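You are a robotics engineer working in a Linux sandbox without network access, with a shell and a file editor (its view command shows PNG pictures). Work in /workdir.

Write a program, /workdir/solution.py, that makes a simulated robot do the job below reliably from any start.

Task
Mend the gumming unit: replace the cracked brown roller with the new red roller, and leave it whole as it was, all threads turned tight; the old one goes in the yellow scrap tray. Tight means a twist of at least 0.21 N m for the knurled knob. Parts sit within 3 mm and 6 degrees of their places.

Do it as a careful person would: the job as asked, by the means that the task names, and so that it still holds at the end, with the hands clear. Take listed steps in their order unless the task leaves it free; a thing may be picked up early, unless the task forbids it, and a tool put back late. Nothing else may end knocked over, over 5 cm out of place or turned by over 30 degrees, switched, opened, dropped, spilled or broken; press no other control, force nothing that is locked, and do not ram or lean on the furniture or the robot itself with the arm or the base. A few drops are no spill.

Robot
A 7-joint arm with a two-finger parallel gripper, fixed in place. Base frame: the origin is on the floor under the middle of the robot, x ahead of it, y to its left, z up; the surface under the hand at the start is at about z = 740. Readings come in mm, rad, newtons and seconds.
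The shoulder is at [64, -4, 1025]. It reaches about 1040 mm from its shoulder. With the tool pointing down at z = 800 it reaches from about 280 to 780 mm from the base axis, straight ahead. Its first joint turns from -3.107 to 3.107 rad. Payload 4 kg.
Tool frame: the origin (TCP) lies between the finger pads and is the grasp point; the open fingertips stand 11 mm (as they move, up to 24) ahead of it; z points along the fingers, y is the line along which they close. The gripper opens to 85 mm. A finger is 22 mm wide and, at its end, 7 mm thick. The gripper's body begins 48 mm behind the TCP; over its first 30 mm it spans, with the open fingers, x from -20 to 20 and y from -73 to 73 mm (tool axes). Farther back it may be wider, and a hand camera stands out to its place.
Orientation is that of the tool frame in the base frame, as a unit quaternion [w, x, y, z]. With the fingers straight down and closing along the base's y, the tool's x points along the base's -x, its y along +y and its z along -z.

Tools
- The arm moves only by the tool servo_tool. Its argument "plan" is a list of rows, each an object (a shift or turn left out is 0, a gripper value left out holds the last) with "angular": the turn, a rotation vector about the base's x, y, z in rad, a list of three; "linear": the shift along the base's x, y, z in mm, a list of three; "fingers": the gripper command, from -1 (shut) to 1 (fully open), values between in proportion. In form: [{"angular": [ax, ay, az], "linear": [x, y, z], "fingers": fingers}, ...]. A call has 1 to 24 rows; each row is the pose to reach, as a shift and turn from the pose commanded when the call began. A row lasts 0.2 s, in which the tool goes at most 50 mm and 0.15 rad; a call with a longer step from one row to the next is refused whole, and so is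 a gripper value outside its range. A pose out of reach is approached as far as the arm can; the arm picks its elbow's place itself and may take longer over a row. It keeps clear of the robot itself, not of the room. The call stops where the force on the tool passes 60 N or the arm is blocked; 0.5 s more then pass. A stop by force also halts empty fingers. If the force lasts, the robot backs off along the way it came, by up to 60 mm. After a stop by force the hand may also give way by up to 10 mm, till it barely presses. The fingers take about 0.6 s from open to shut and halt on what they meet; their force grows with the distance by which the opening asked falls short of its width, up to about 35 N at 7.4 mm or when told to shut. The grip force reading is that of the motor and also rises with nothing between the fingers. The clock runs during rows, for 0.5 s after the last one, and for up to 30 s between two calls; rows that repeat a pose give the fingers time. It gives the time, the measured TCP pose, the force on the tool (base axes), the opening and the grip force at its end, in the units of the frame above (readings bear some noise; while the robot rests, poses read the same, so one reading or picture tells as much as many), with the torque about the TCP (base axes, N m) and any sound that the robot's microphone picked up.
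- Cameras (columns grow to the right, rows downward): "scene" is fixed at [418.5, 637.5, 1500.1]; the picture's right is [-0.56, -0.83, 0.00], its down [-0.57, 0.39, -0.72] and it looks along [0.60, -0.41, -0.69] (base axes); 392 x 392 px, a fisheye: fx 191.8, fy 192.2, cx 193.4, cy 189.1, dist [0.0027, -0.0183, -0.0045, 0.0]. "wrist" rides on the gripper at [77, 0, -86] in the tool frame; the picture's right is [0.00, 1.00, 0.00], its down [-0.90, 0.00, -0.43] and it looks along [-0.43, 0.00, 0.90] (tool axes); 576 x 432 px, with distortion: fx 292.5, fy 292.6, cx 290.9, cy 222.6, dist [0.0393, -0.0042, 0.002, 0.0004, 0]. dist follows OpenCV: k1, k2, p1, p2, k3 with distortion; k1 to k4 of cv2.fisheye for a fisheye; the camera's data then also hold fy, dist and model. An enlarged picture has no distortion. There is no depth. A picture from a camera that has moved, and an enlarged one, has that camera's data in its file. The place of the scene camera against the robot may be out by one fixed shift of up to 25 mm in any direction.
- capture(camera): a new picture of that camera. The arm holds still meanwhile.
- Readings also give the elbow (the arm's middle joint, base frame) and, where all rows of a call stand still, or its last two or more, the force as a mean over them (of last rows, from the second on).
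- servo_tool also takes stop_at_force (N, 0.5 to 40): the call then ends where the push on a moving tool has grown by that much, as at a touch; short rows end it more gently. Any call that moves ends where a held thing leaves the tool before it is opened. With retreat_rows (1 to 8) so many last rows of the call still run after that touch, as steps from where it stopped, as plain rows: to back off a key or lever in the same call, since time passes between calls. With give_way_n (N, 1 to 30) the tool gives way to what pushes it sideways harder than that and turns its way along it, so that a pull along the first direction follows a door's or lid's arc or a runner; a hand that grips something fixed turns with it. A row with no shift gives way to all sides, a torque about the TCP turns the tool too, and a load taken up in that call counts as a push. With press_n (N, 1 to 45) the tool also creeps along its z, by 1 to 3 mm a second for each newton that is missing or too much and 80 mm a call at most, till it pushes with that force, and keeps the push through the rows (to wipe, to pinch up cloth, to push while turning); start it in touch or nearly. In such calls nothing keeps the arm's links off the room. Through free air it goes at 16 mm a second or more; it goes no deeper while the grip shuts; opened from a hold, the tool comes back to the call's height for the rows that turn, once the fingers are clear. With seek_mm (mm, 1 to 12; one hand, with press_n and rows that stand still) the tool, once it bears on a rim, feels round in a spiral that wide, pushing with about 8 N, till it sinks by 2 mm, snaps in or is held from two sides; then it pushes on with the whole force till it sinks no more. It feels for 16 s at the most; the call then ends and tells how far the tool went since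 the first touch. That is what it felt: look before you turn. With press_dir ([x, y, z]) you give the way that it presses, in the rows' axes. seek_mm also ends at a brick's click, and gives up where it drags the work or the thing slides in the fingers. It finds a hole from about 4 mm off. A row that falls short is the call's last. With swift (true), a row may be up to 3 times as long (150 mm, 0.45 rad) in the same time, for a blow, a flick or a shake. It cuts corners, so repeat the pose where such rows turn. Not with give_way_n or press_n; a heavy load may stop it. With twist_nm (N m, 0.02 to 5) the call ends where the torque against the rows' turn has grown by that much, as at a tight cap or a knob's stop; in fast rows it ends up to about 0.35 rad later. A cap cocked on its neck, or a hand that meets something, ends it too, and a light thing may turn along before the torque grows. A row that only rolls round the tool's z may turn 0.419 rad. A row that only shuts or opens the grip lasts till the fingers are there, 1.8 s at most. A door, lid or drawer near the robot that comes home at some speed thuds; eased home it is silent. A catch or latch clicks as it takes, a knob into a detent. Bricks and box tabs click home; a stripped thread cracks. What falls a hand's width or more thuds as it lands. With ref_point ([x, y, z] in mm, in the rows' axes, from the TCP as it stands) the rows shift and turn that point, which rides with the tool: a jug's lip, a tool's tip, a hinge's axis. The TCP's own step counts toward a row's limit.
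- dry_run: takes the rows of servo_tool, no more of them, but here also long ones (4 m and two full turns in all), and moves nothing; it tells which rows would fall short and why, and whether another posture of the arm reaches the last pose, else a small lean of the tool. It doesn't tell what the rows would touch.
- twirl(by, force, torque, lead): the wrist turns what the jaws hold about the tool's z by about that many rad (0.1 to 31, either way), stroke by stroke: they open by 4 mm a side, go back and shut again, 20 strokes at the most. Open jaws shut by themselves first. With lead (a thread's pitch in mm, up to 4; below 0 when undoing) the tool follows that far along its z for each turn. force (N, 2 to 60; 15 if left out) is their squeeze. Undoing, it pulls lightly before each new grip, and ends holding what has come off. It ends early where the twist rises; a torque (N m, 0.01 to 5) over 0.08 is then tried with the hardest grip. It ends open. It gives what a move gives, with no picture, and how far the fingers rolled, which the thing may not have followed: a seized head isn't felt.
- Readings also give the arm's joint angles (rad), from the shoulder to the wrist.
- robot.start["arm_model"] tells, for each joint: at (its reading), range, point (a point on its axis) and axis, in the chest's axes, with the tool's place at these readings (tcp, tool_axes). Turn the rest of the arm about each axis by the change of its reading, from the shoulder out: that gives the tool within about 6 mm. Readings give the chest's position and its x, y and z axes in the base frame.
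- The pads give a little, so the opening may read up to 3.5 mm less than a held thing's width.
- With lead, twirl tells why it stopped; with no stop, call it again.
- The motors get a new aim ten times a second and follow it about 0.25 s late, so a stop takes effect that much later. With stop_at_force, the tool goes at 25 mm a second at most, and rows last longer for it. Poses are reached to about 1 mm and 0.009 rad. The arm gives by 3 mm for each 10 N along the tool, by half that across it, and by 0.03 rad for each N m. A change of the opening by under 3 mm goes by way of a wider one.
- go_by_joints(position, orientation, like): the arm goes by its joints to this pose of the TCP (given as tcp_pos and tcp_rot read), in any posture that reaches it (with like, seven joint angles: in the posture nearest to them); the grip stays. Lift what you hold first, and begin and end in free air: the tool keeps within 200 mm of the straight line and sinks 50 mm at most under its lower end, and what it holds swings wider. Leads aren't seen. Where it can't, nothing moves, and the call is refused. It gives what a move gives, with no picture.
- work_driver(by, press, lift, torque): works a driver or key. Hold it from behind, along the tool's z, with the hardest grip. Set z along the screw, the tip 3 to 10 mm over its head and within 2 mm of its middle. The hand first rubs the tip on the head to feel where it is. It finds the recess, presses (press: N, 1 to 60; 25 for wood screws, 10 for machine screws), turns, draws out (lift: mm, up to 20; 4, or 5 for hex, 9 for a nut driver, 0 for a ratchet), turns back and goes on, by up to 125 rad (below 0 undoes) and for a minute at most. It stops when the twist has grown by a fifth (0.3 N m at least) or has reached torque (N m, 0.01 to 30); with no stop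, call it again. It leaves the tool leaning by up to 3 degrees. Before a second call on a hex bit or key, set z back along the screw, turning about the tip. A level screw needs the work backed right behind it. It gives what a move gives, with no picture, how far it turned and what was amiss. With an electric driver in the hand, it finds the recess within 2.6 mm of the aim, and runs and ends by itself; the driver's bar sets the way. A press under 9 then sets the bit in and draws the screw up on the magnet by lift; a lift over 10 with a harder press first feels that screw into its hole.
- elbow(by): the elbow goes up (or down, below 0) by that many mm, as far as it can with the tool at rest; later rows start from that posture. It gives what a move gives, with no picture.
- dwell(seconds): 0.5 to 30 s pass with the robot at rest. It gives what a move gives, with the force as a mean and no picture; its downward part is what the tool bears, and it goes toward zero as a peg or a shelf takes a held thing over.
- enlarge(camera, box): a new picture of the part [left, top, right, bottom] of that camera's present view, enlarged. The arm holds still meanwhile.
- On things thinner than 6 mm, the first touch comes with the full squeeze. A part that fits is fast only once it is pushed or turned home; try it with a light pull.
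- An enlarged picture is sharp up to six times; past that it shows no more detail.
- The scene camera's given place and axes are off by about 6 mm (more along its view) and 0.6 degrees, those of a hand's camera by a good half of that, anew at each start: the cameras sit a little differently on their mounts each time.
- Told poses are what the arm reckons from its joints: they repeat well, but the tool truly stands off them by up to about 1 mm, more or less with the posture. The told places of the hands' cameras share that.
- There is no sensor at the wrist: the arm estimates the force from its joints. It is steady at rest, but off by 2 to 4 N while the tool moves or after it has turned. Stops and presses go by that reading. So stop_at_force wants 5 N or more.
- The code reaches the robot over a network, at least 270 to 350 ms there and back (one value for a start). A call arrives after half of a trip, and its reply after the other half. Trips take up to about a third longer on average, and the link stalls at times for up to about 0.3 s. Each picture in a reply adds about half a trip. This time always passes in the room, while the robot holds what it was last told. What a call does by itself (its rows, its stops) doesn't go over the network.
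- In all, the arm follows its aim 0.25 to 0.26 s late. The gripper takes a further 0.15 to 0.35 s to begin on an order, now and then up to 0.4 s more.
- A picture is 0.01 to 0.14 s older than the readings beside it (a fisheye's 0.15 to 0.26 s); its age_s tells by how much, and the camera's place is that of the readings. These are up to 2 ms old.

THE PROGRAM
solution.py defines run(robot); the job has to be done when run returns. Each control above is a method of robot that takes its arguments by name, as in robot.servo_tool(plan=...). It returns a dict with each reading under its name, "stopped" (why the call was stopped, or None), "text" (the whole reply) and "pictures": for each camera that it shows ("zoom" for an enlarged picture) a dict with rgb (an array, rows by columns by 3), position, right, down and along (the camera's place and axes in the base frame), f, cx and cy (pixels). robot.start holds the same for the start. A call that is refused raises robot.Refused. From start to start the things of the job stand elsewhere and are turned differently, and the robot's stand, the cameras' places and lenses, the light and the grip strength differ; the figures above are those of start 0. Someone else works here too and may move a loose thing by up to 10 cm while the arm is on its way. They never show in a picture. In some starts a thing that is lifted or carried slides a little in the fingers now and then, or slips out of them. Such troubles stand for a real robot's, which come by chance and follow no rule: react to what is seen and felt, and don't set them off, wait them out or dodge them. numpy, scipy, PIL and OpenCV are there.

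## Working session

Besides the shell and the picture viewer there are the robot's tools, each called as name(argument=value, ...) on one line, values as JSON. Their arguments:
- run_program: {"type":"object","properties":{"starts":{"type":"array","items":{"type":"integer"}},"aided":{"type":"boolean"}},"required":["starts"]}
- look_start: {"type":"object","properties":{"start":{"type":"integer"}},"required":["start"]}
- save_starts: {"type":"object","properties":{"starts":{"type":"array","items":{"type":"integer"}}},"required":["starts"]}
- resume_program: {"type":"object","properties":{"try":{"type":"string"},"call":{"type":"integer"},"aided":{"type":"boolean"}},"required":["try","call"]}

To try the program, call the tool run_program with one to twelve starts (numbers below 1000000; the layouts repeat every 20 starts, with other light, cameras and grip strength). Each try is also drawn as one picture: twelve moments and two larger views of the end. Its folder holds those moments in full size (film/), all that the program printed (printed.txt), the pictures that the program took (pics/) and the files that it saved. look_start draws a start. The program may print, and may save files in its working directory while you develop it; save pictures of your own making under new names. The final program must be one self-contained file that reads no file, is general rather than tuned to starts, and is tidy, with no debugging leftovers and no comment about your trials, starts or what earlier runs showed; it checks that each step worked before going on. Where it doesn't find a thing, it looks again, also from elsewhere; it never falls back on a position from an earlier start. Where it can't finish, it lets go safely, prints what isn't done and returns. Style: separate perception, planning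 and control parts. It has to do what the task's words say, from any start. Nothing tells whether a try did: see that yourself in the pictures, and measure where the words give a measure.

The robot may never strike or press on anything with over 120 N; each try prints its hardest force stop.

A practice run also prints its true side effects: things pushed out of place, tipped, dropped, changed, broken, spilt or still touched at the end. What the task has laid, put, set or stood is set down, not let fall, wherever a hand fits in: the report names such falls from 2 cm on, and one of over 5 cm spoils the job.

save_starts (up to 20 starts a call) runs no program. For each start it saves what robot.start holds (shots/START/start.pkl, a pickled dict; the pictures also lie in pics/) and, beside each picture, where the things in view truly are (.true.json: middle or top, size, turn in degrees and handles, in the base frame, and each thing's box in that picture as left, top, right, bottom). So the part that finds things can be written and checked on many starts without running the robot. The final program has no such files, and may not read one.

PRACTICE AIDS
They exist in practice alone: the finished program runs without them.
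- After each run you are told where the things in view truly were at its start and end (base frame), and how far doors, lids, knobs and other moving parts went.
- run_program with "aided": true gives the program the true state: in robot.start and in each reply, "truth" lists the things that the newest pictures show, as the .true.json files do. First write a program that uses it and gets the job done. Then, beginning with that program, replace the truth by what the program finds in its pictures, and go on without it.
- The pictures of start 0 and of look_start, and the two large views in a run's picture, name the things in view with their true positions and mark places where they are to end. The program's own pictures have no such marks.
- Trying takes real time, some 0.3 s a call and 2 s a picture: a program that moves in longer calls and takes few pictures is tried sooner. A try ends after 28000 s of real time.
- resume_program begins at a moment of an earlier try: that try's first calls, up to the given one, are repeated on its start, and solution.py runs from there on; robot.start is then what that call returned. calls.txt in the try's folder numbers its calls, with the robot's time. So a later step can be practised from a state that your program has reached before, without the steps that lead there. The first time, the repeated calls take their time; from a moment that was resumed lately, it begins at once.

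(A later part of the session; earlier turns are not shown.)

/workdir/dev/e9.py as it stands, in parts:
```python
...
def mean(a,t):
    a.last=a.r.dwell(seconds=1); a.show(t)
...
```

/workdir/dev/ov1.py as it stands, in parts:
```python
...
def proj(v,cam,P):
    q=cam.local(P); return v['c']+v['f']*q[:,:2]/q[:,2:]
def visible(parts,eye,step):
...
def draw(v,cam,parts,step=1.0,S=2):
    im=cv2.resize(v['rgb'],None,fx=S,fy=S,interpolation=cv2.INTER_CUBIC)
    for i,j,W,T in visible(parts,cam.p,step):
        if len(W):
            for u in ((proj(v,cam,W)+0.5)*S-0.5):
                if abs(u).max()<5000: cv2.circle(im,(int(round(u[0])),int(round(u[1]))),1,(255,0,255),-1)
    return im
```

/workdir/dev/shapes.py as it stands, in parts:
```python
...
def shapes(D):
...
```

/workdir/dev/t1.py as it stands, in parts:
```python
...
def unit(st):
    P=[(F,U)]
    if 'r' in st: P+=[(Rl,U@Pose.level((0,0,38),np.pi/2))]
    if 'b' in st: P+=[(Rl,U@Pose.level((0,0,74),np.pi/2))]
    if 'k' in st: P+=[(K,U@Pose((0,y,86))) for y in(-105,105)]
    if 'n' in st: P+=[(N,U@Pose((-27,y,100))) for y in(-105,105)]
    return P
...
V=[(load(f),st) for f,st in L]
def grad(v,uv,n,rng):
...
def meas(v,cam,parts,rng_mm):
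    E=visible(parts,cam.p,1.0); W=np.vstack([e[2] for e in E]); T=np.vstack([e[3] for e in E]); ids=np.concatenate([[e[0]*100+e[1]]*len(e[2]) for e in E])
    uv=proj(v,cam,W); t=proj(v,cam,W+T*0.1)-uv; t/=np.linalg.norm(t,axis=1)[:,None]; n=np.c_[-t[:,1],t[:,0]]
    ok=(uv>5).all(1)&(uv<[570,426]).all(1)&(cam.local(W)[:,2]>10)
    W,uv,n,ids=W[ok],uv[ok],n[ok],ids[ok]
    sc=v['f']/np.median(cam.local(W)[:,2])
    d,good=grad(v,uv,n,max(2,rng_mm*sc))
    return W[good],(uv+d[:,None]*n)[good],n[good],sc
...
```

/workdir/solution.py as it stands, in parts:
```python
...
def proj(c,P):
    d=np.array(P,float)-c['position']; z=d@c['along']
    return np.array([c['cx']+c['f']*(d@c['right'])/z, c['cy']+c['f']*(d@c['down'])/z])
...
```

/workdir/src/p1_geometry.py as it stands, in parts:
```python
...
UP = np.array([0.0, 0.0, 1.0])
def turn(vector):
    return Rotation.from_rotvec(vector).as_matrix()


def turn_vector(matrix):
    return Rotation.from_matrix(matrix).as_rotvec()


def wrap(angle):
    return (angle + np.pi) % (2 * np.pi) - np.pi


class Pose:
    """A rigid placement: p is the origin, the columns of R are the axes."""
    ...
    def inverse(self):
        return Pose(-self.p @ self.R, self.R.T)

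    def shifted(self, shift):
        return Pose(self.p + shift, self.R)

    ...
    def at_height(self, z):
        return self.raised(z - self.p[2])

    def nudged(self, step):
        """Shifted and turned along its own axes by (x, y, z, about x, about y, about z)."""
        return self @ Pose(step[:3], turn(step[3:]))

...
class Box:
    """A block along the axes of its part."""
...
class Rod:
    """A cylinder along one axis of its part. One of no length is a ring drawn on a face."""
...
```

View /workdir/pics/m.png

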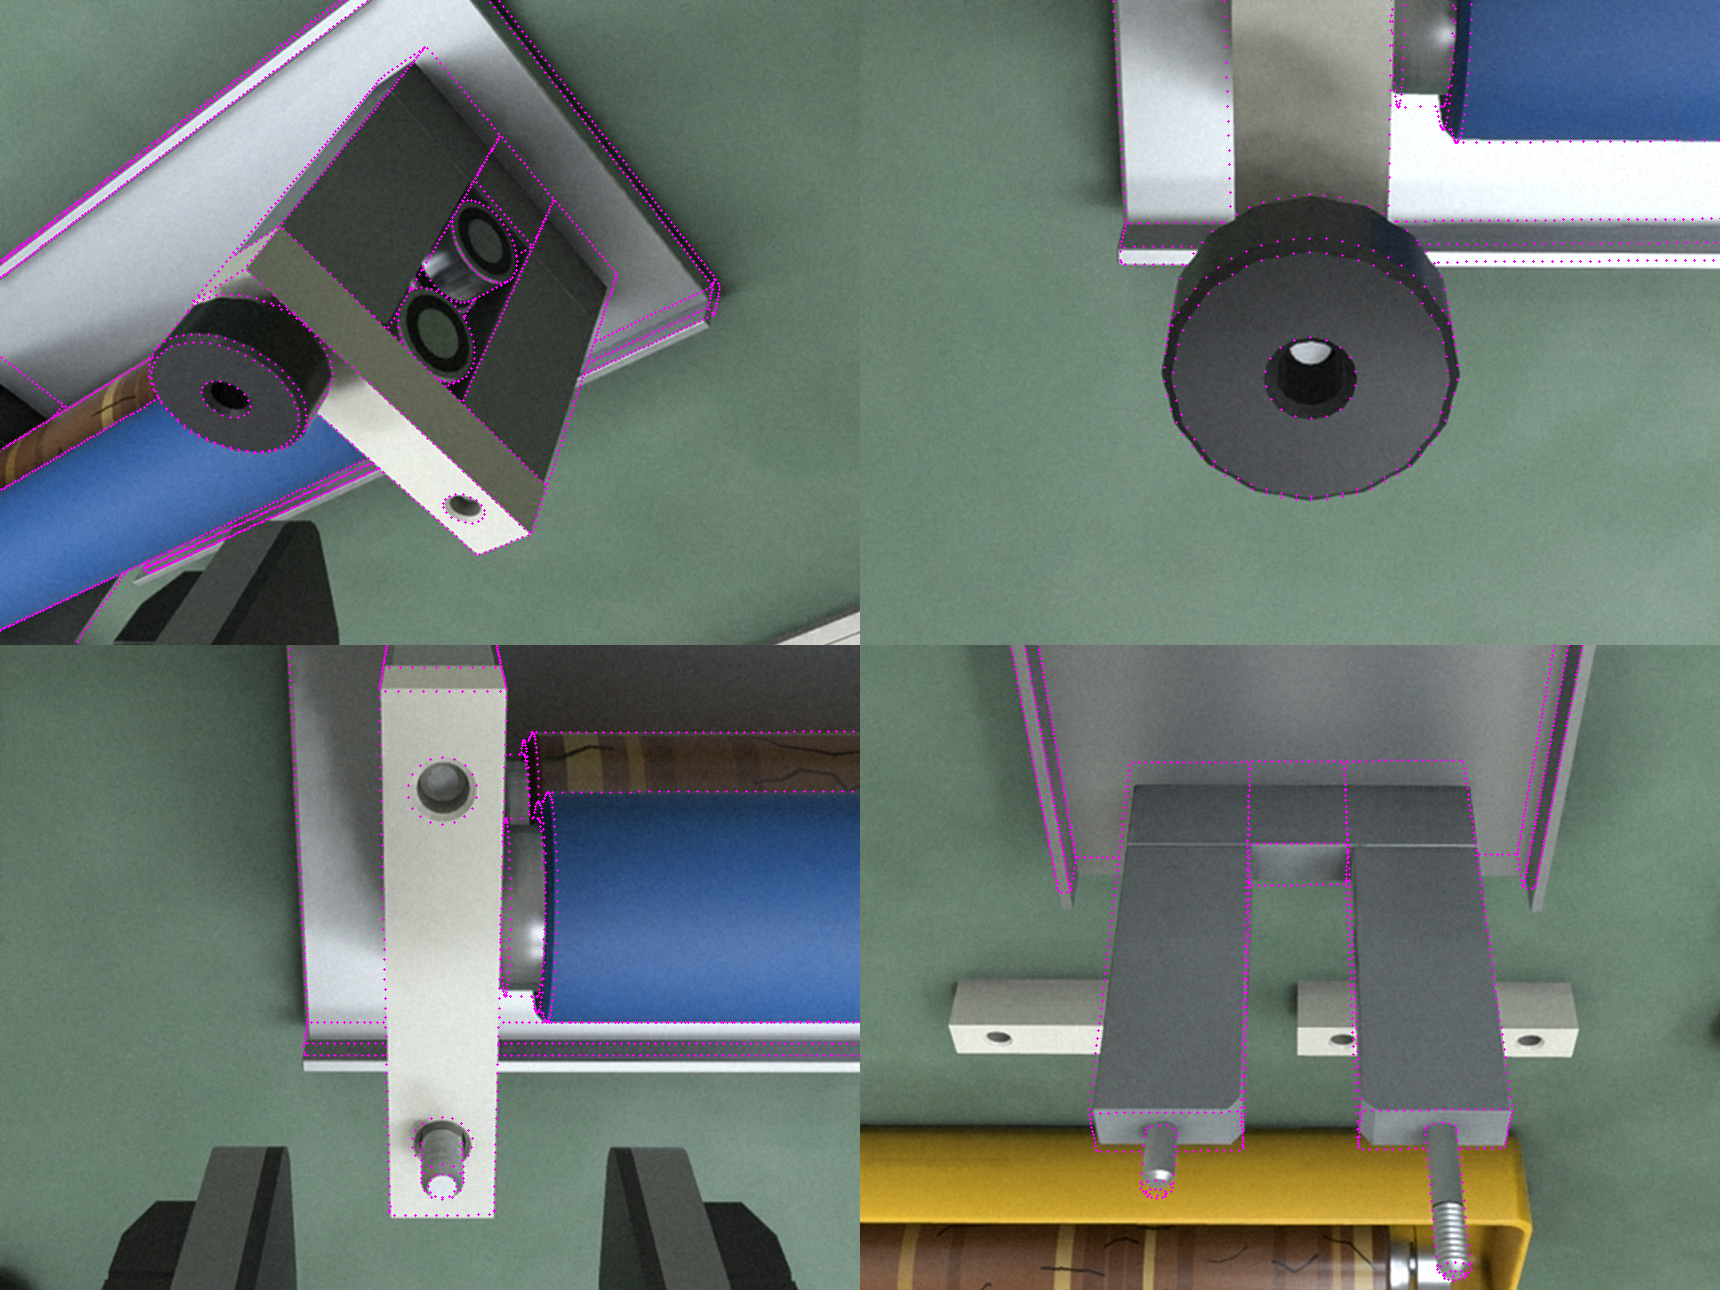

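```bash
cd /workdir; cat > dev/t2.py <<'E'
__name__='x'
exec(open('dev/t1.py').read())
np.set_printoptions(suppress=True,precision=3)
D.update(floor=12,rim=22,pin=96)
def setD():
    global F,K,N,Rl
    F,K,N,Rl=shapes(D)
setD()
x=np.array([-1.3,0,3,0,0,0.])
def shared(rs):
    global x
    for rng in rs:
        M=[meas(v,v['cam'].nudged(x),unit(st),rng) for v,st in V]
        def res(x): return np.concatenate([((proj(v,v['cam'].nudged(x),W)-uv)*n).sum(1)/sc for (v,st),(W,uv,n,sc) in zip(V,M)])
        r=least_squares(res,x,loss='cauchy',f_scale=rng/4,x_scale=[1,1,1,.005,.005,.005]); x=r.x
    print(x,np.median(abs(r.fun)))
def each():
    cams=[]
    for v,st in V:
        y=x.copy()
        for rng in (2,1.5,1,0.7):
            W,uv,n,sc=meas(v,v['cam'].nudged(y),unit(st),rng)
            r=least_squares(lambda y: np.r_[((proj(v,v['cam'].nudged(y),W)-uv)*n).sum(1)/sc,(y-x)/[1,1,1,.002,.002,.002]*1.0],y,loss='cauchy',f_scale=rng/4,x_scale=[1,1,1,.005,.005,.005]); y=r.x
        print('  ',(y-x).round(3),np.median(abs(r.fun)).round(3)); cams.append(v['cam'].nudged(y))
    return cams
def score(cams):
    tot=0
    for (v,st),cam in list(zip(V,cams))[:8]:
        E=visible(unit(st),cam.p,1.5); W=np.vstack([e[2] for e in E]); T=np.vstack([e[3] for e in E])
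        uv=proj(v,cam,W); t=proj(v,cam,W+T*0.1)-uv; t/=np.linalg.norm(t,axis=1)[:,None]; n=np.c_[-t[:,1],t[:,0]]
        ok=(uv>5).all(1)&(uv<[570,426]).all(1); uv,n=uv[ok],n[ok]
        d,good=grad(v,uv,n,3); tot+=(good*np.exp(-0.5*(d/1.0)**2)-0.25).sum()
    return tot
rngs=dict(floor=4,rim=5,rimw=1.5,slot=1,sill=2,pin=2,holec=.6,kr=.5,kc=.8,kz=2,khc=.6,rl=1.5,rc=1,cr=1.5,cl=2,br=1,bl=2,sc=.6,bu=1,bv=1,cw=.5,cu=.5,stud=1)
for it in range(2):
    shared((4,3,2,1.5,1) if it==0 else (1.5,1)); cams=each()
    for k,r in rngs.items():
        c=D[k]; vals=c+np.linspace(-r,r,9)/(1+it); S=[]
        for val in vals: D[k]=val; setD(); S.append(score(cams))
        D[k]=round(float(vals[np.argmax(S)]),2); setD()
        if it: print(k,D[k],(np.array(S)-max(S)).round(0))
print(D); shared((1.5,1)); cams=each()
ims=[draw(V[i][0],cams[i],unit(V[i][1]),1.5,1.5)[:645,:860] for i in (3,6,5,7)]
Image.fromarray(np.vstack([np.hstack(ims[:2]),np.hstack(ims[2:])])).save('pics/m.png')
E
time python3 dev/t2.py | tail -38
```

```text
   [ 0.97   3.004 -0.547  0.015 -0.003 -0.002] 0.425
floor 12.0 [-239. -206. -153.  -46.    0.  -93. -243. -357. -433.]
rim 21.38 [-664. -452. -194.    0.  -29. -291. -606. -843. -949.]
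rimw 3.0 [ -979.  -664.  -354.   -87.     0.  -167.  -482.  -850. -1044.]
slot 11.8 [-32. -35. -24.  -7.   0.  -6. -17. -38. -64.]
sill 28.5 [ -7.  -2.   0.  -2.  -4.  -5.  -5.  -8. -14.]
pin 97.5 [-11.  -8.  -4.  -1.  -1.  -5.  -8.  -3.   0.]
holec 3.98 [ -0.   0.  -0.  -1.  -3.  -5.  -6. -11. -16.]
kr 14.09 [-214. -152.  -88.  -38.   -1.    0.  -23.  -66. -122.]
kc 1.0 [-102.  -75.  -39.  -10.    0.   -9.  -42.  -84. -119.]
kz 7.0 [-49. -40. -21.  -7.   0.  -6. -22. -37. -48.]
khc 4.38 [-33. -25. -18. -11.  -3.   0.  -5. -14. -25.]
rl 90.0 [-147. -135. -103.  -49.    0.  -40. -118. -187. -223.]
rc 1.0 [-112.  -81.  -42.  -12.    0.   -3.  -15.  -26.  -44.]
cr 13.06 [-18.  -5.  -3.   0. -14. -31. -45. -63. -81.]
cl 95.5 [-14. -28. -21.  -6.   0. -13. -16. -23. -44.]
br 11.0 [-13. -14.  -8.  -1.   0.  -1. -10. -19. -31.]
bl 99.25 [ -2.  -8. -10.  -8.  -5.   0. -11. -16. -17.]
sc 0.7 [-5. -6. -6. -5. -3. -0.  0. -0. -0.]
bu 60.0 [-762. -442. -232.  -24.    0. -126. -331. -643. -912.]
bv 135.0 [-98. -78. -50. -30.   0. -13. -31. -61. -82.]
cw 7.88 [ -27.  -35.  -48.  -31.    0.  -21.  -62.  -96. -135.]
cu 39.69 [  -8.    0.   -3.  -16.  -27.  -43.  -76. -108. -147.]
stud 111.12 [-5. -4. -2. -3. -0.  0. -4. -5. -7.]
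{'floor': 12.0, 'rim': 21.38, 'rimw': 3.0, 'slot': 11.8, 'sill': 28.5, 'pin': 97.5, 'stud': 111.12, 'cham': 2.5, 'hole': 3.6, 'holec': 3.98, 'kr': 14.09, 'kc': 1.0, 'kz': 7.0, 'kb': 8.0, 'kh': 3.2, 'khc': 4.38, 'rl': 90.0, 'rc': 1.0, 'cr': 13.06, 'cl': 95.5, 'br': 11.0, 'bl': 99.25, 'bu': 60.0, 'bv': 135.0, 'cw': 7.88, 'cu': 39.69, 'sc': 0.7}
[-1.446 -2.405  7.869 -0.008  0.001  0.001] 0.37345389655561684
   [ 0.996 -0.221  0.065 -0.001 -0.004 -0.002] 0.164
   [ 0.153  0.623 -0.852  0.003  0.001 -0.   ] 0.116
   [ 0.263 -0.876 -0.797 -0.005 -0.002 -0.   ] 0.105
   [ 1.579 -0.697 -0.353 -0.002 -0.005  0.001] 0.195
   [ 0.943 -0.698 -1.013 -0.005 -0.007 -0.001] 0.094
   [ 0.789 -0.792 -0.943 -0.004 -0.006 -0.003] 0.093
   [ -1.401   4.036 -13.505   0.018   0.006  -0.006] 0.22
   [ 0.338  2.677 -1.461  0.007 -0.003 -0.003] 0.136
   [ 0.771  1.953 -1.071  0.007 -0.003 -0.002] 0.306
   [-0.177  3.099 -1.487  0.009  0.    -0.003] 0.403
   [ 1.823  0.016  0.813  0.002 -0.005 -0.001] 0.565
   [ 0.474  1.951 -1.12   0.011  0.    -0.003] 0.391
real	3m2.718s
user	3m11.508s
sys	0m0.215s
```

View /workdir/pics/m.png

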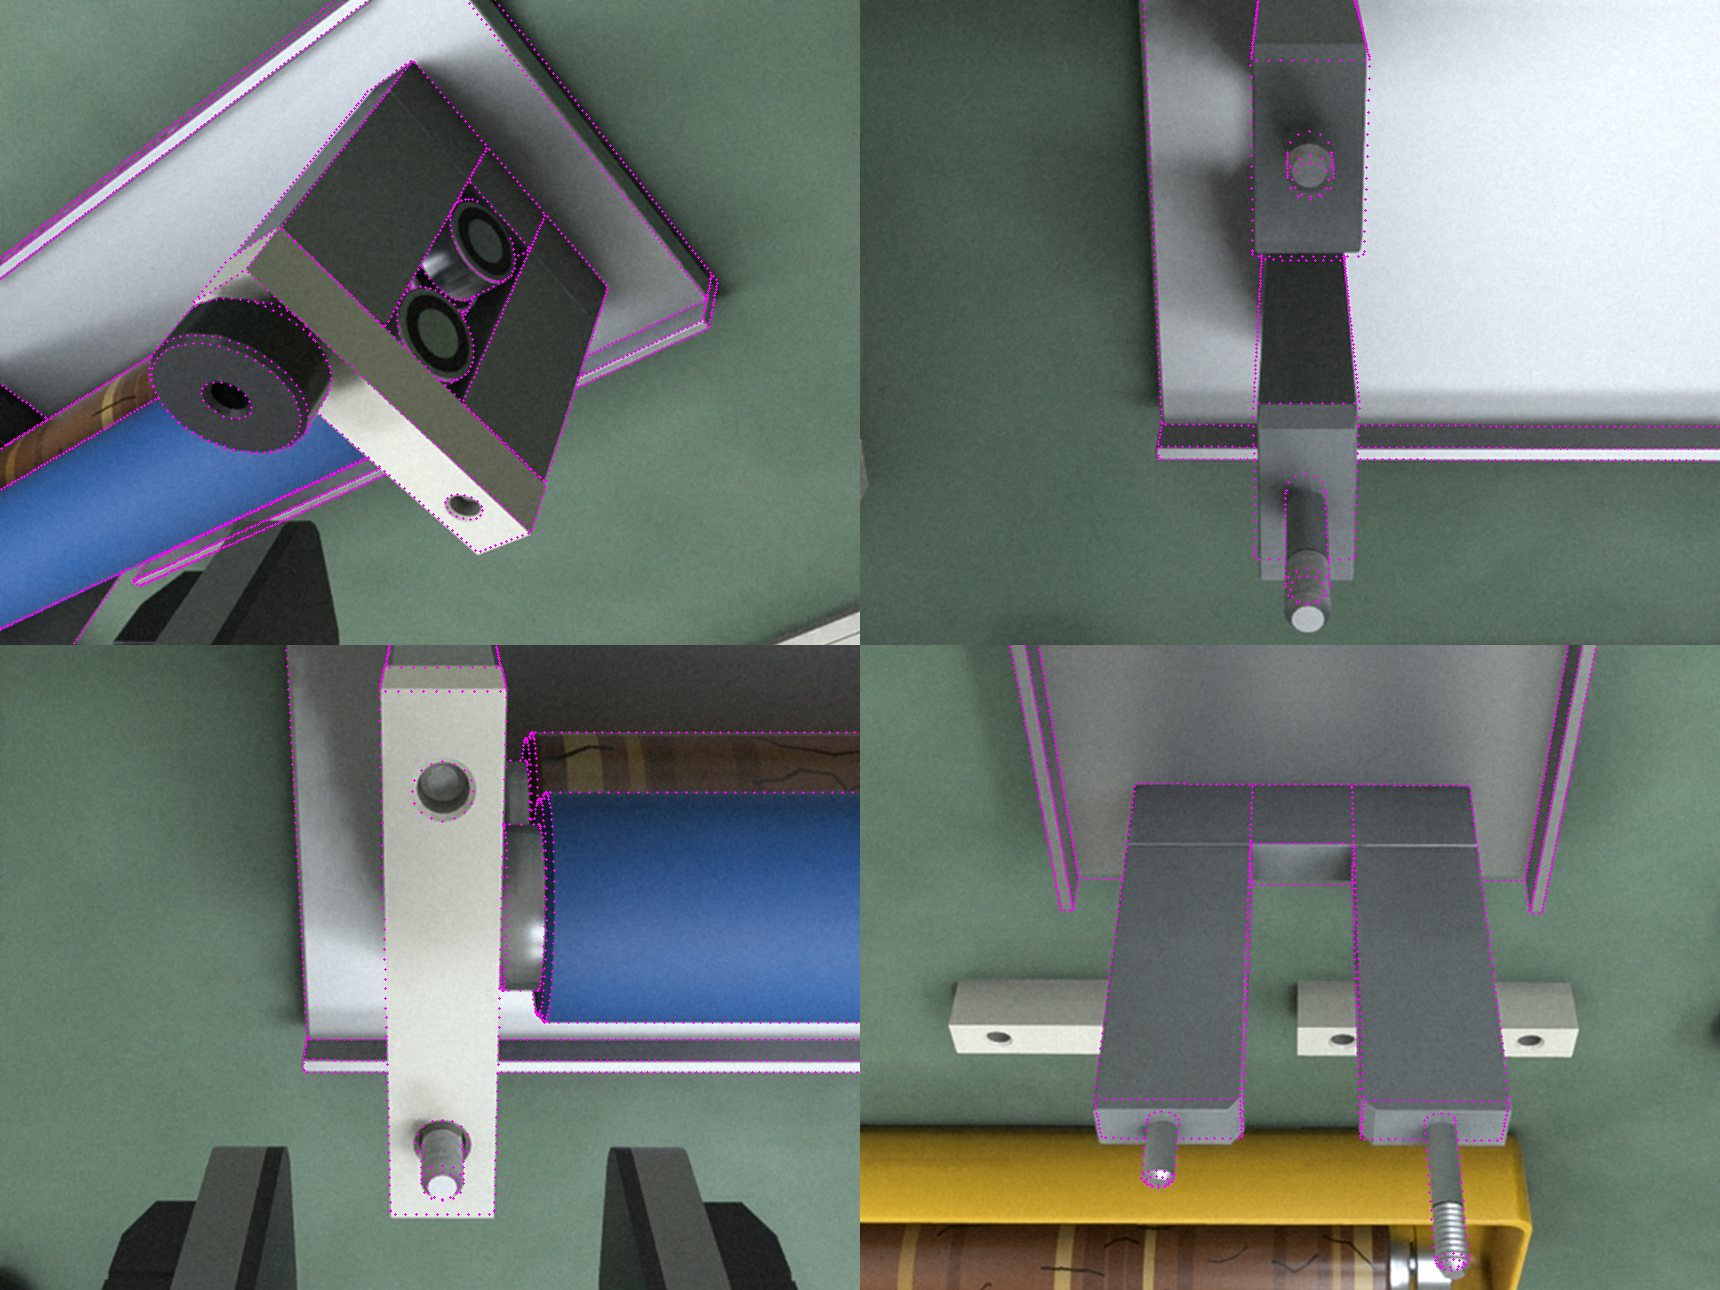

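```bash
cd /workdir; cat >> src/p1_geometry.py <<'E'

@dataclass
class Body:
    """Solids at a pose."""
    solids: list
    pose: Pose

    def hides(self, eye, points):
        eye, points = self.pose.local(eye), self.pose.local(points)
        return np.any([solid.hides(eye, points) for solid in self.solids], axis=0)

    def distance(self, points):
        points = self.pose.local(points)
        return np.min([solid.distance(points) for solid in self.solids], axis=0)

    def edges(self, eye, step):
        found = [solid.edges(self.pose.local(eye), step) for solid in self.solids]
        return self.pose(np.vstack([f[0] for f in found])), np.vstack([f[1] for f in found]) @ self.pose.R.T

    def wire(self):
        """Points that outline the body."""
        return self.edges(self.pose.p + 1000 * UP, 4.0)[0]


SIDES = (1, -1)
BENCH_Z = 740.0

# The frame's origin is on the bench under its middle: x runs from the studs to the pins, y along the rollers.
CHEEK_Y, CHEEK_TOP, STUD_X, STUD_TOP, PIN_TOP = 105.0, 86.0, -27.0, 111.0, 96.0
FRAME = [Box((-57, -135, 0), (57, 135, 12))]
for side in SIDES:
    y = side * CHEEK_Y
    FRAME += [Box((side * 57, -135, 0), (side * 60, 135, 22)), Box((-11.8, y - 8, 12), (11.8, y + 8, 27)),
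              Box((-40, y - 8, 12), (-11.8, y + 8, CHEEK_TOP)), Box((11.8, y - 8, 12), (40, y + 8, CHEEK_TOP))]
    for x, top in ((STUD_X, STUD_TOP), (-STUD_X, PIN_TOP)):
        FRAME += [Rod(2, CHEEK_TOP, top - 1, 3, (x, y, 0)), Rod(2, top, top, 2, (x, y, 0))]

# Keeper, knob and tray have their origin in the middle of their underside, a roller in the middle of its axis.
KEEPER = [Box((-40, -8, 0), (40, 8, 14))] + [Rod(2, 14, 14, 4.1, (side * STUD_X, 0, 0)) for side in SIDES]
KNOB = [Rod(2, 0, 6, 8), Rod(2, 7, 17, 14.1), Rod(2, 18, 18, 13.1), Rod(2, 18, 18, 4.4)]
ROLLER_RADIUS = 18.0
ROLLER = [Rod(0, -89, 89, ROLLER_RADIUS), Rod(0, -90, 90, 17)] + \
    [Rod(0, side * a, side * b, r) for side in SIDES for a, b, r in ((90, 95.5, 13), (99, 111, 11))]
TRAY_FLOOR = 4.0
TRAY = [Box((-125, side * 47, 0), (125, side * 50, 30)) for side in SIDES] + \
    [Box((side * 132, -40, 0), (side * 135, 40, 30)) for side in SIDES]

# The hand, in the tool's axes.
CAMERA_MOUNT = Pose((77, 0, -86), turn((0, -0.4445, 0)) @ turn((0, 0, np.pi / 2)))
WRIST_BACK = 309.5


def fingertip(opening):
    """How far the fingertips stand ahead of the TCP."""
    return np.sqrt(57.5 ** 2 - (opening / 2 - 5.5) ** 2) - 33


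def fingers(opening):
    gap, tip = opening / 2, fingertip(opening)
    blocks = ((11, 0, 7.5, 0, 38), (13.5, 4, 15, 15, 45), (14, 4, 25, 36, 60), (14, 10, 32, 44, 70))
    return [Box((-half, side * (gap + inner), tip - near), (half, side * (gap + outer), tip - far))
            for side in SIDES for half, inner, outer, near, far in blocks]


def hand(opening):
    return fingers(opening) + [Box((-20, -72, -85), (20, 72, -48)), Rod(2, -WRIST_BACK, -78, 45),
                               Box((45, -30, -115), (95, 30, -76))]


def stance(heading, pitch=0.0, roll=0.0):
    """Tool axes with the fingers down and the camera toward heading; pitch raises the camera."""
    return turn(UP * heading) @ turn((0, -pitch, 0)) @ turn((roll + np.pi, 0, 0))


def heading_of(R):
    return np.arctan2(R[1, 0], R[0, 0])

E
cat > src/p2_perception.py <<'E'

# ======================================================================================
# Perception: coarse finding by colour, then fitting the parts' edges to the pictures
# ======================================================================================

PICTURE_SIZE = np.array([576, 432])


class View:
    """An undistorted wrist picture, with the camera's pose and the hand's state."""

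    def __init__(self, picture, tool, opening, mount_error):
        u, _, vt = np.linalg.svd(np.array([picture["right"], picture["down"], picture["along"]]).T)
        self.told = Pose(picture["position"], u @ vt)
        self.camera = self.told @ mount_error
        self.focal, self.centre = picture["f"], np.array([picture["cx"], picture["cy"]])
        self.rgb, self.tool, self.opening = np.asarray(picture["rgb"]), tool, opening
        self.size = np.array(self.rgb.shape[1::-1])
        self.smooth = cv2.GaussianBlur(self.rgb.astype(np.float32), (0, 0), 1.0)

    def project(self, points, camera=None):
        local = (camera or self.camera).local(points)
        return self.centre + self.focal * local[..., :2] / np.maximum(local[..., 2:], 1.0)

    def shows(self, points, screens=()):
        """Which points are in the picture, and hidden neither by the fingers nor by the screens."""
        pixels = self.project(points)
        shown = ((pixels > 3) & (pixels < self.size - 4)).all(axis=1) & (self.camera.local(points)[:, 2] > 20)
        for body in [Body(fingers(self.opening), self.tool), *screens]:
            shown[shown] = ~body.hides(self.camera.p, points[shown])
        return shown

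    def is_well_exposed(self):
        grey = self.rgb.mean(axis=2)
        return np.mean(grey > 250) < 0.45 and np.percentile(grey, 95) > 50


class TopView:
    """A picture laid flat on a level plane, so that sizes can be read from it."""

    CELL = 2.0

    def __init__(self, view, z, screens=(), half=520.0):
        axis = view.camera.R[:, 2]
        self.origin = (view.camera.p + axis * (z - view.camera.p[2]) / axis[2])[:2] - half
        self.z = z
        steps = np.arange(0, 2 * half, self.CELL)
        grid = np.dstack([*np.meshgrid(self.origin[0] + steps, self.origin[1] + steps), np.full((len(steps),) * 2, z)])
        pixels = view.project(grid).astype(np.float32)
        self.rgb = cv2.remap(view.smooth, pixels[..., 0], pixels[..., 1], cv2.INTER_LINEAR)
        coarse = grid[1::2, 1::2]
        shown = view.shows(coarse.reshape(-1, 3), screens).reshape(coarse.shape[:2])
        self.shown = ndimage.binary_erosion(np.kron(shown, np.ones((2, 2), bool)), iterations=2)

    def cells(self, points):
        index = np.round((np.asarray(points)[..., :2] - self.origin) / self.CELL).astype(int)
        index = np.clip(index, 0, len(self.shown) - 1)
        return index[..., 1], index[..., 0]

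    def bench_colour(self):
        r, g, b = np.moveaxis(self.rgb, 2, 0)
        green = self.shown & (g > 1.06 * r) & (g > b)
        return np.median(self.rgb[green if green.sum() > 500 else self.shown], axis=0)

    def mask(self, colour):
        r, g, b = np.moveaxis(self.rgb + 1, 2, 0)
        if colour in ("black", "cream", "bench"):
            relative = (self.rgb + 1) / (self.bench_colour() + 1)
            level = relative.mean(axis=2)
            tint = np.abs(np.log(relative / level[..., None])).max(axis=2)
        tests = {
            "blue": lambda: (b > 1.55 * r) & (b > 1.15 * g) & (b > 45),
            "red": lambda: (r > 1.7 * g) & (r > 1.7 * b) & (g - b < 0.17 * (r - b)) & (r > 45),
            "brown": lambda: (r > 1.2 * g) & (r > 1.5 * b) & (g - b > 0.15 * (r - b)) & (r > 30),
            "yellow": lambda: (r > 1.9 * b) & (g - b > 0.6 * (r - b)) & (r > 0.95 * g) & (r > 60),
            "black": lambda: (relative[..., 1] < 0.62) & (relative[..., 1] < 0.97 * level) | (level < 0.35),
            "cream": lambda: (relative[..., 0] > 1.2) & (relative[..., 0] > 1.08 * relative[..., 1]) & (b > 0.7 * r),
            "bench": lambda: (tint < 0.075) & (level > 0.5) & (level < 1.5),
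        }
        return tests[colour]() & self.shown

    def blobs(self, colour, length, width):
        """Level poses (x along the long side) of the patches of a colour whose size is within the limits."""
        mask = ndimage.binary_opening(ndimage.binary_closing(self.mask(colour), iterations=2), iterations=2)
        contours, _ = cv2.findContours(mask.astype(np.uint8), cv2.RETR_EXTERNAL, cv2.CHAIN_APPROX_NONE)
        found = []
        for contour in sorted(contours, key=cv2.contourArea, reverse=True):
            middle, sides, angle = cv2.minAreaRect(contour)
            long, short = (max(sides) + 1) * self.CELL, (min(sides) + 1) * self.CELL
            if length[0] <= long <= length[1] and width[0] <= short <= width[1]:
                yaw = np.radians(angle + (90 if sides[1] > sides[0] else 0))
                found.append(Pose.level([*(self.origin + np.array(middle) * self.CELL), self.z], yaw))
        return found


class EdgeSamples:
    """The visible edge points of some bodies in one view, and the picture's edges near each of them."""

    STEP = 0.5

    def __init__(self, view, bodies, screens, limit=900):
        self.view = view
        eye = view.camera.p
        depth = np.clip(np.linalg.norm(bodies[0].pose.p - eye), 90, None)
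        found = [body.edges(eye, np.clip(7 * depth / view.focal, 1.0, 2.9)) for body in bodies]
        points, directions = (np.vstack(column) for column in zip(*found))
        keep = np.flatnonzero(view.shows(points, [*bodies, *screens]))
        keep = keep[np.linspace(0, len(keep) - 1, min(limit, len(keep))).astype(int)]
        self.points, self.pixels = points[keep], view.project(points[keep])
        along = view.project(self.points + 0.1 * directions[keep]) - self.pixels
        self.along = along / (np.linalg.norm(along, axis=1, keepdims=True) + 1e-9)
        self.normals = self.along[:, ::-1] * (-1, 1)
        self.scale = view.focal / np.median(view.camera.local(self.points)[:, 2]) if len(keep) else 1.0

    def slopes(self, pivot):
        """Pixels across each edge per unit of the body's six freedoms and of the camera's six."""
        columns = []
        sizes = np.tile([0.1] * 3 + [1e-3] * 3, 2)
        for step in np.diag(sizes):
            moved = self.view.project(pivot.nudged(step[:6])(pivot.local(self.points)), self.view.camera.nudged(step[6:]))
            columns.append(((moved - self.pixels) * self.normals).sum(axis=1))
        return np.array(columns).T / sizes

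    def peaks(self, reach):
        """Offsets across each edge within reach pixels, and how clear an edge the picture has there (0 to 1)."""
        offsets = np.arange(-np.ceil(reach) - 1, np.ceil(reach) + 1.1, self.STEP)
        profile = 0
        for slide in (-2, 0, 2):
            at = (self.pixels + slide * self.along)[:, None] + offsets[:, None] * self.normals[:, None]
            at = at.astype(np.float32)
            profile = profile + cv2.remap(self.view.smooth, at[..., 0], at[..., 1], cv2.INTER_LINEAR,
                                          borderMode=cv2.BORDER_REPLICATE) / 3
        slope = np.linalg.norm(profile[:, 2:] - profile[:, :-2], axis=2)
        before, here, after = slope[:, :-2], slope[:, 1:-1], slope[:, 2:]
        fine = 0.5 * self.STEP * (after - before) / np.maximum(2 * here - before - after, 1e-6)
        is_peak = (here > before) & (here >= after)
        return offsets[2:-2] + fine * is_peak, is_peak * np.clip((here - 2.5) / 6, 0, 1)

    def nearest(self, reach):
        offsets, clarity = self.peaks(reach)
        merit = clarity * np.exp(-2 * (offsets / reach) ** 2)
        best = np.arange(len(merit)), merit.argmax(axis=1)
        return offsets[best], clarity[best]

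    def support(self):
        """The share of the points that lie on an edge in the picture."""
        if len(self.points) < 25:
            return 0.0
        offsets, clarity = self.nearest(3)
        return float(np.mean((clarity > 0.15) & (np.abs(offsets) < max(1.2, 0.3 * self.scale))))


@dataclass
class Fit:
    pose: Pose
    support: float
    mount_shift: Pose


def fit_edges(views, model, guess, spread, screens=(), mount_spread=(0,) * 6):
    """The pose near the guess at which the model (bodies placed about that pose) matches the views best.

    spread tells how far off the guess may be, along and about its own axes; 0 holds a freedom fixed.
    With mount_spread, the camera's place on the hand is corrected too.
    """
    spread = np.r_[spread, mount_spread].astype(float)
    cameras = [view.camera for view in views]

    def sample(x):
        pose = guess.nudged((x * spread)[:6])
        for view, camera in zip(views, cameras):
            view.camera = camera.nudged((x * spread)[6:])
        bodies = [Body(body.solids, pose @ body.pose) for body in model]
        found = [EdgeSamples(view, bodies, screens) for view in views]
        return pose, [(edges, edges.slopes(pose) * spread) for edges in found if len(edges.points) >= 25]

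    def doubt(samples):
        return max(np.percentile(np.linalg.norm(slopes, axis=1), 80) / edges.scale for edges, slopes in samples)

    def best_trials(samples, width):
        trials = np.random.default_rng(0).uniform(-1, 1, (1500, 12)) * (spread > 0)
        trials[0], trials[1:300] = 0, trials[1:300] / 3
        score = np.zeros(len(trials))
        for edges, slopes in samples:
            _, clarity = edges.peaks(1.5 * width * edges.scale + 2)
            blur = max(1.0, width * edges.scale / 8) / edges.STEP
            near = np.minimum(ndimage.gaussian_filter1d(clarity, blur, axis=1) * blur * 2.5, 1)
            index = np.round(trials @ slopes.T / edges.STEP).astype(int) + near.shape[1] // 2
            score += near[np.arange(len(near)), np.clip(index, 0, near.shape[1] - 1)].mean(axis=1)
        chosen = []
        for trial in trials[np.argsort(-score)[:60]]:
            if all(np.abs(trial - other).max() > 0.5 for other in chosen):
                chosen.append(trial)
        return chosen[:3]

    def refine(x, width):
        for reach in np.geomspace(max(width / 2.5, 0.8), 0.6, 5):
            _, samples = sample(x)
            if not samples:
                return x, 0.0
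            rows = []
            for edges, slopes in samples:
                pixels = max(2.0, reach * edges.scale)
                offsets, clarity = edges.nearest(pixels)
                noise = (0.4 + 0.1 * edges.scale) * np.sqrt(max(1, len(offsets) / 100))
                rows.append(np.c_[slopes, offsets, clarity / noise ** 2, np.full(len(offsets), pixels / 3)])
            rows = np.vstack(rows)
            slopes, (offsets, weight, tolerance) = rows[:, :12], rows[:, 12:].T
            step = np.zeros(12)
            for _ in range(6):
                weighted = slopes.T * (weight / (1 + ((offsets - slopes @ step) / tolerance) ** 2))
                step = np.linalg.solve(weighted @ slopes + np.eye(12), weighted @ offsets - x)
            x = x + step
        return x, np.mean([edges.support() for edges, _ in sample(x)[1]] or 0.0)

    best, support = np.zeros(12), 0.0
    _, first = sample(best)
    if first:
        width = doubt(first)
        best, support = max((refine(trial, width) for trial in best_trials(first, width)), key=lambda r: r[1])
    for view, camera in zip(views, cameras):
        view.camera = camera
    return Fit(guess.nudged((best * spread)[:6]), support, Pose().nudged((best * spread)[6:]))

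E
cat > src/p4_control.py <<'E'

# ======================================================================================
# Control: moving the arm and taking pictures
# ======================================================================================

class Trouble(Exception):
    """A step did not work."""


class Arm:
    """Absolute moves on top of the robot's relative ones."""

    def __init__(self, robot):
        self.robot, self.reading = robot, robot.start
        self.aim, self.aim_samples = self.pose, 1

    @property
    def pose(self):
        w, x, y, z = self.reading["tcp_rot"]
        return Pose(self.reading["tcp_pos"], Rotation.from_quat([x, y, z, w]).as_matrix())

    @property
    def opening(self):
        return self.reading["gripper_width"]

    def forget_aim(self):
        self.aim, self.aim_samples = self.pose, 1

    def servo(self, steps, **options):
        """Runs steps of (shift, turn, opening or None) from the present aim; tells whether they ran to the end."""
        plan = [{"linear": [float(v) for v in shift], "angular": [float(v) for v in angle]} for shift, angle, _ in steps]
        for row, (_, _, opening) in zip(plan, steps):
            if opening is not None:
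                row["fingers"] = float(np.clip(opening / 42.5 - 1, -1, 1))
        self.reading = self.robot.servo_tool(plan=plan, **options)
        shift, angle, _ = steps[-1]
        goal = Pose(self.aim.p + shift, turn(angle) @ self.aim.R)
        stopped = self.reading["stopped"]
        if stopped and "row's line" in stopped and np.linalg.norm(shift) > 0 and np.linalg.norm(angle) < 0.02:
            line = shift / np.linalg.norm(shift)
            self.aim = self.aim.shifted(line * ((self.pose.p - self.aim.p) @ line))
        elif stopped or np.linalg.norm(goal.p - self.pose.p) > 5 or \
                np.linalg.norm(turn_vector(goal.R @ self.pose.R.T)) > 0.04:
            self.forget_aim()
        else:
            self.aim = goal
            return True
        return False

    def move(self, goal, step=45.0, opening=None, **options):
        """A straight move, turning the way round that the wrist allows; tells whether it arrived."""
        start = self.aim
        swing = wrist_heading(goal) - wrist_heading(start)
        lean = turn_vector(turn(-UP * swing) @ goal.R @ start.R.T)
        turning = abs(swing) + np.linalg.norm(lean)
        count = int(np.ceil(max(np.linalg.norm(goal.p - start.p) / step, turning / 0.14, 1)))
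        path = [Pose(start.p + t * (goal.p - start.p), turn(UP * swing * t) @ turn(lean * t) @ start.R)
                for t in np.linspace(0, 1, count + 1)[1:]]
        rows = 20 if turning > 2.8 else 24
        for first in range(0, count, rows):
            steps = [(pose.p - self.aim.p, turn_vector(pose.R @ self.aim.R.T), opening)
                     for pose in path[first:first + rows]]
            if not self.servo(steps, **options):
                return False
        return True

    def fly(self, goal, opening=None, step=45.0):
        """A move through free air. There the readings also tell where the aim really is."""
        if not self.move(goal, step, opening):
            raise Trouble(f"the arm did not reach {goal.p.round()}: {self.reading['stopped']}")
        self.aim_samples += 1
        gain = 1 / min(self.aim_samples, 3)
        self.aim = Pose(self.aim.p + gain * (self.pose.p - self.aim.p),
                        turn(gain * turn_vector(self.pose.R @ self.aim.R.T)) @ self.aim.R)

    def feel(self, goal, force, step):
        """A slow move that ends at a touch; gives the distance that was left."""
        self.move(goal, step, stop_at_force=force)
        return float(np.linalg.norm(goal.p - self.aim.p))

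    def grip(self, opening):
        self.servo([(np.zeros(3), np.zeros(3), opening)] * 2)
        return self.opening

    def unwind(self, goal):
        """Goes to the goal with the elbow up and the wrist in the middle of its range."""
        x, y, z, w = Rotation.from_matrix(goal.R).as_quat()
        azimuth = azimuth_of(goal.p)
        like = [azimuth, 0.3, 0.0, 1.5, 0.0, 1.2, wrap(heading_of(goal.R) - azimuth)]
        self.reading = self.robot.go_by_joints(position=[float(v) for v in goal.p],
                                               orientation=[float(v) for v in (w, x, y, z)],
                                               like=[float(v) for v in like])
        self.forget_aim()


class Camera:
    """The wrist camera."""

    def __init__(self, arm):
        self.arm, self.mount_error = arm, Pose()
        lens = arm.robot.start["pictures"]["wrist"]
        self.focal, self.centre = lens["f"], np.array([lens["cx"], lens["cy"]])

    def shoot(self, points=None, margin=0.0):
        """A picture, enlarged to what it shows of the points and a margin round them."""
        low, high = np.zeros(2), PICTURE_SIZE
        if points is not None:
            local = (self.arm.pose @ CAMERA_MOUNT @ self.mount_error).local(points)
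            depth = np.maximum(local[:, 2:], 30)
            pixels, rim = self.centre + self.focal * local[:, :2] / depth, self.focal * margin / depth
            low, high = (np.clip(v, 0, PICTURE_SIZE) for v in ((pixels - rim).min(0), (pixels + rim).max(0)))
            size = PICTURE_SIZE * np.clip(((high - low) / PICTURE_SIZE).max(), 0.22, 1)
            low = np.clip((low + high - size) / 2, 0, PICTURE_SIZE - size)
            high = low + size
        for _ in range(3):
            reply = self.arm.robot.enlarge(camera="wrist", box=[int(round(v)) for v in (*low, *high)])
            view = View(reply["pictures"]["zoom"], self.arm.pose, self.arm.opening, self.mount_error)
            if view.is_well_exposed():
                break
        return view

E
cat > src/p3_planning.py <<'E'

# ======================================================================================
# Planning: reach, viewpoints, grasps and free places on the bench
# ======================================================================================

SHOULDER = np.array([60.0, 0.0, 1025.0])


def azimuth_of(point):
    return np.arctan2(point[1] - SHOULDER[1], point[0] - SHOULDER[0])


def wrist_of(tool):
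    return tool((0, 0, -WRIST_BACK))


def wrist_heading(tool):
    """The tool's heading, counted so that the way between two headings stays within the wrist's range."""
    azimuth = azimuth_of(wrist_of(tool))
    return azimuth + wrap(heading_of(tool.R) - azimuth)


def viewpoint(target, distance, heading, pitch, above_axis=0.25):
    """The tool pose that shows the target from a distance, above the picture's middle and so clear of the fingers."""
    R = stance(heading, pitch)
    sight = CAMERA_MOUNT((0, -distance * np.sin(above_axis), distance * np.cos(above_axis)))
    return Pose(np.asarray(target) - R @ sight, R)

E
cat > dev/c1.py <<'E'
import pickle
def run(robot):
    arm=Arm(robot); cam=Camera(arm); out=[]
    T={t['name']:t for t in robot.start['truth']}
    b=T['blue roller']; yaw=np.radians(b['yaw']+90)
    U=Pose.level([b['centre'][0],b['centre'][1],740],yaw)
    def shot(tag,pts=None,m=0):
        v=cam.shoot(pts,m); out.append((tag,dict(rgb=v.rgb,position=v.told.p,right=v.told.R[:,0],down=v.told.R[:,1],along=v.told.R[:,2],f=v.focal,cx=v.centre[0],cy=v.centre[1]),v.tool.p,v.tool.R,v.opening))
        print(tag,v.is_well_exposed(),arm.reading['time'],arm.reading['joint angles'],(v.told.inverse()@arm.pose@CAMERA_MOUNT).p.round(1),turn_vector((v.told.inverse()@arm.pose@CAMERA_MOUNT).R).round(4))
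    shot('start')
    az=azimuth_of(arm.pose.p)
    arm.fly(arm.pose.at_height(1160))
    arm.unwind(Pose(SHOULDER+[470*np.cos(az),470*np.sin(az),135],stance(az,0.4))); shot('survey0')
    arm.fly(viewpoint(U((-40,0,0)),520,yaw,0.3,0.12)); shot('survey1')
    W=Body(FRAME,U).wire()
    for tag,tg,d,h,p in (('calA',(0,0,80),260,0,0.0),('calB',(0,0,80),260,1.57,0.3),('calC',(0,-105,90),170,0,0.3),('calD',(0,0,80),260,-1.57,0.0),('calE',(0,105,90),170,0,0.0)):
        arm.fly(viewpoint(U(tg),d,yaw+h,p)); shot(tag,W if d>200 else W[np.linalg.norm(U.local(W)[:,:2]-tg[:2],axis=1)<60],12)
    arm.fly(arm.aim.at_height(1050))
    arm.fly(viewpoint(U((-120,-230,0)),450,yaw,0.3,0.12)); shot('survey2')
    arm.fly(viewpoint(U((-120,230,0)),450,yaw,0.3,0.12)); shot('survey3')
    pickle.dump(out,open('views.pkl','wb'))
E
cat src/p1_geometry.py src/p2_perception.py src/p3_planning.py src/p4_control.py dev/c1.py > solution.py; python3 -c "
exec(open('solution.py').read()); print(CAMERA_MOUNT.R.T, stance(0), stance(0,0.3))"
```

```text
[[ 2.00467594e-16  1.00000000e+00  9.54806281e-17]
 [-9.02825782e-01  2.22044605e-16 -4.30006521e-01]
 [-4.30006521e-01  0.00000000e+00  9.02825782e-01]] [[ 1.0000000e+00  0.0000000e+00  0.0000000e+00]
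 [ 0.0000000e+00 -1.0000000e+00 -1.2246468e-16]
 [ 0.0000000e+00  1.2246468e-16 -1.0000000e+00]] [[ 9.55336489e-01 -3.61907875e-17  2.95520207e-01]
 [ 0.00000000e+00 -1.00000000e+00 -1.22464680e-16]
 [ 2.95520207e-01  1.16994977e-16 -9.55336489e-01]]
```

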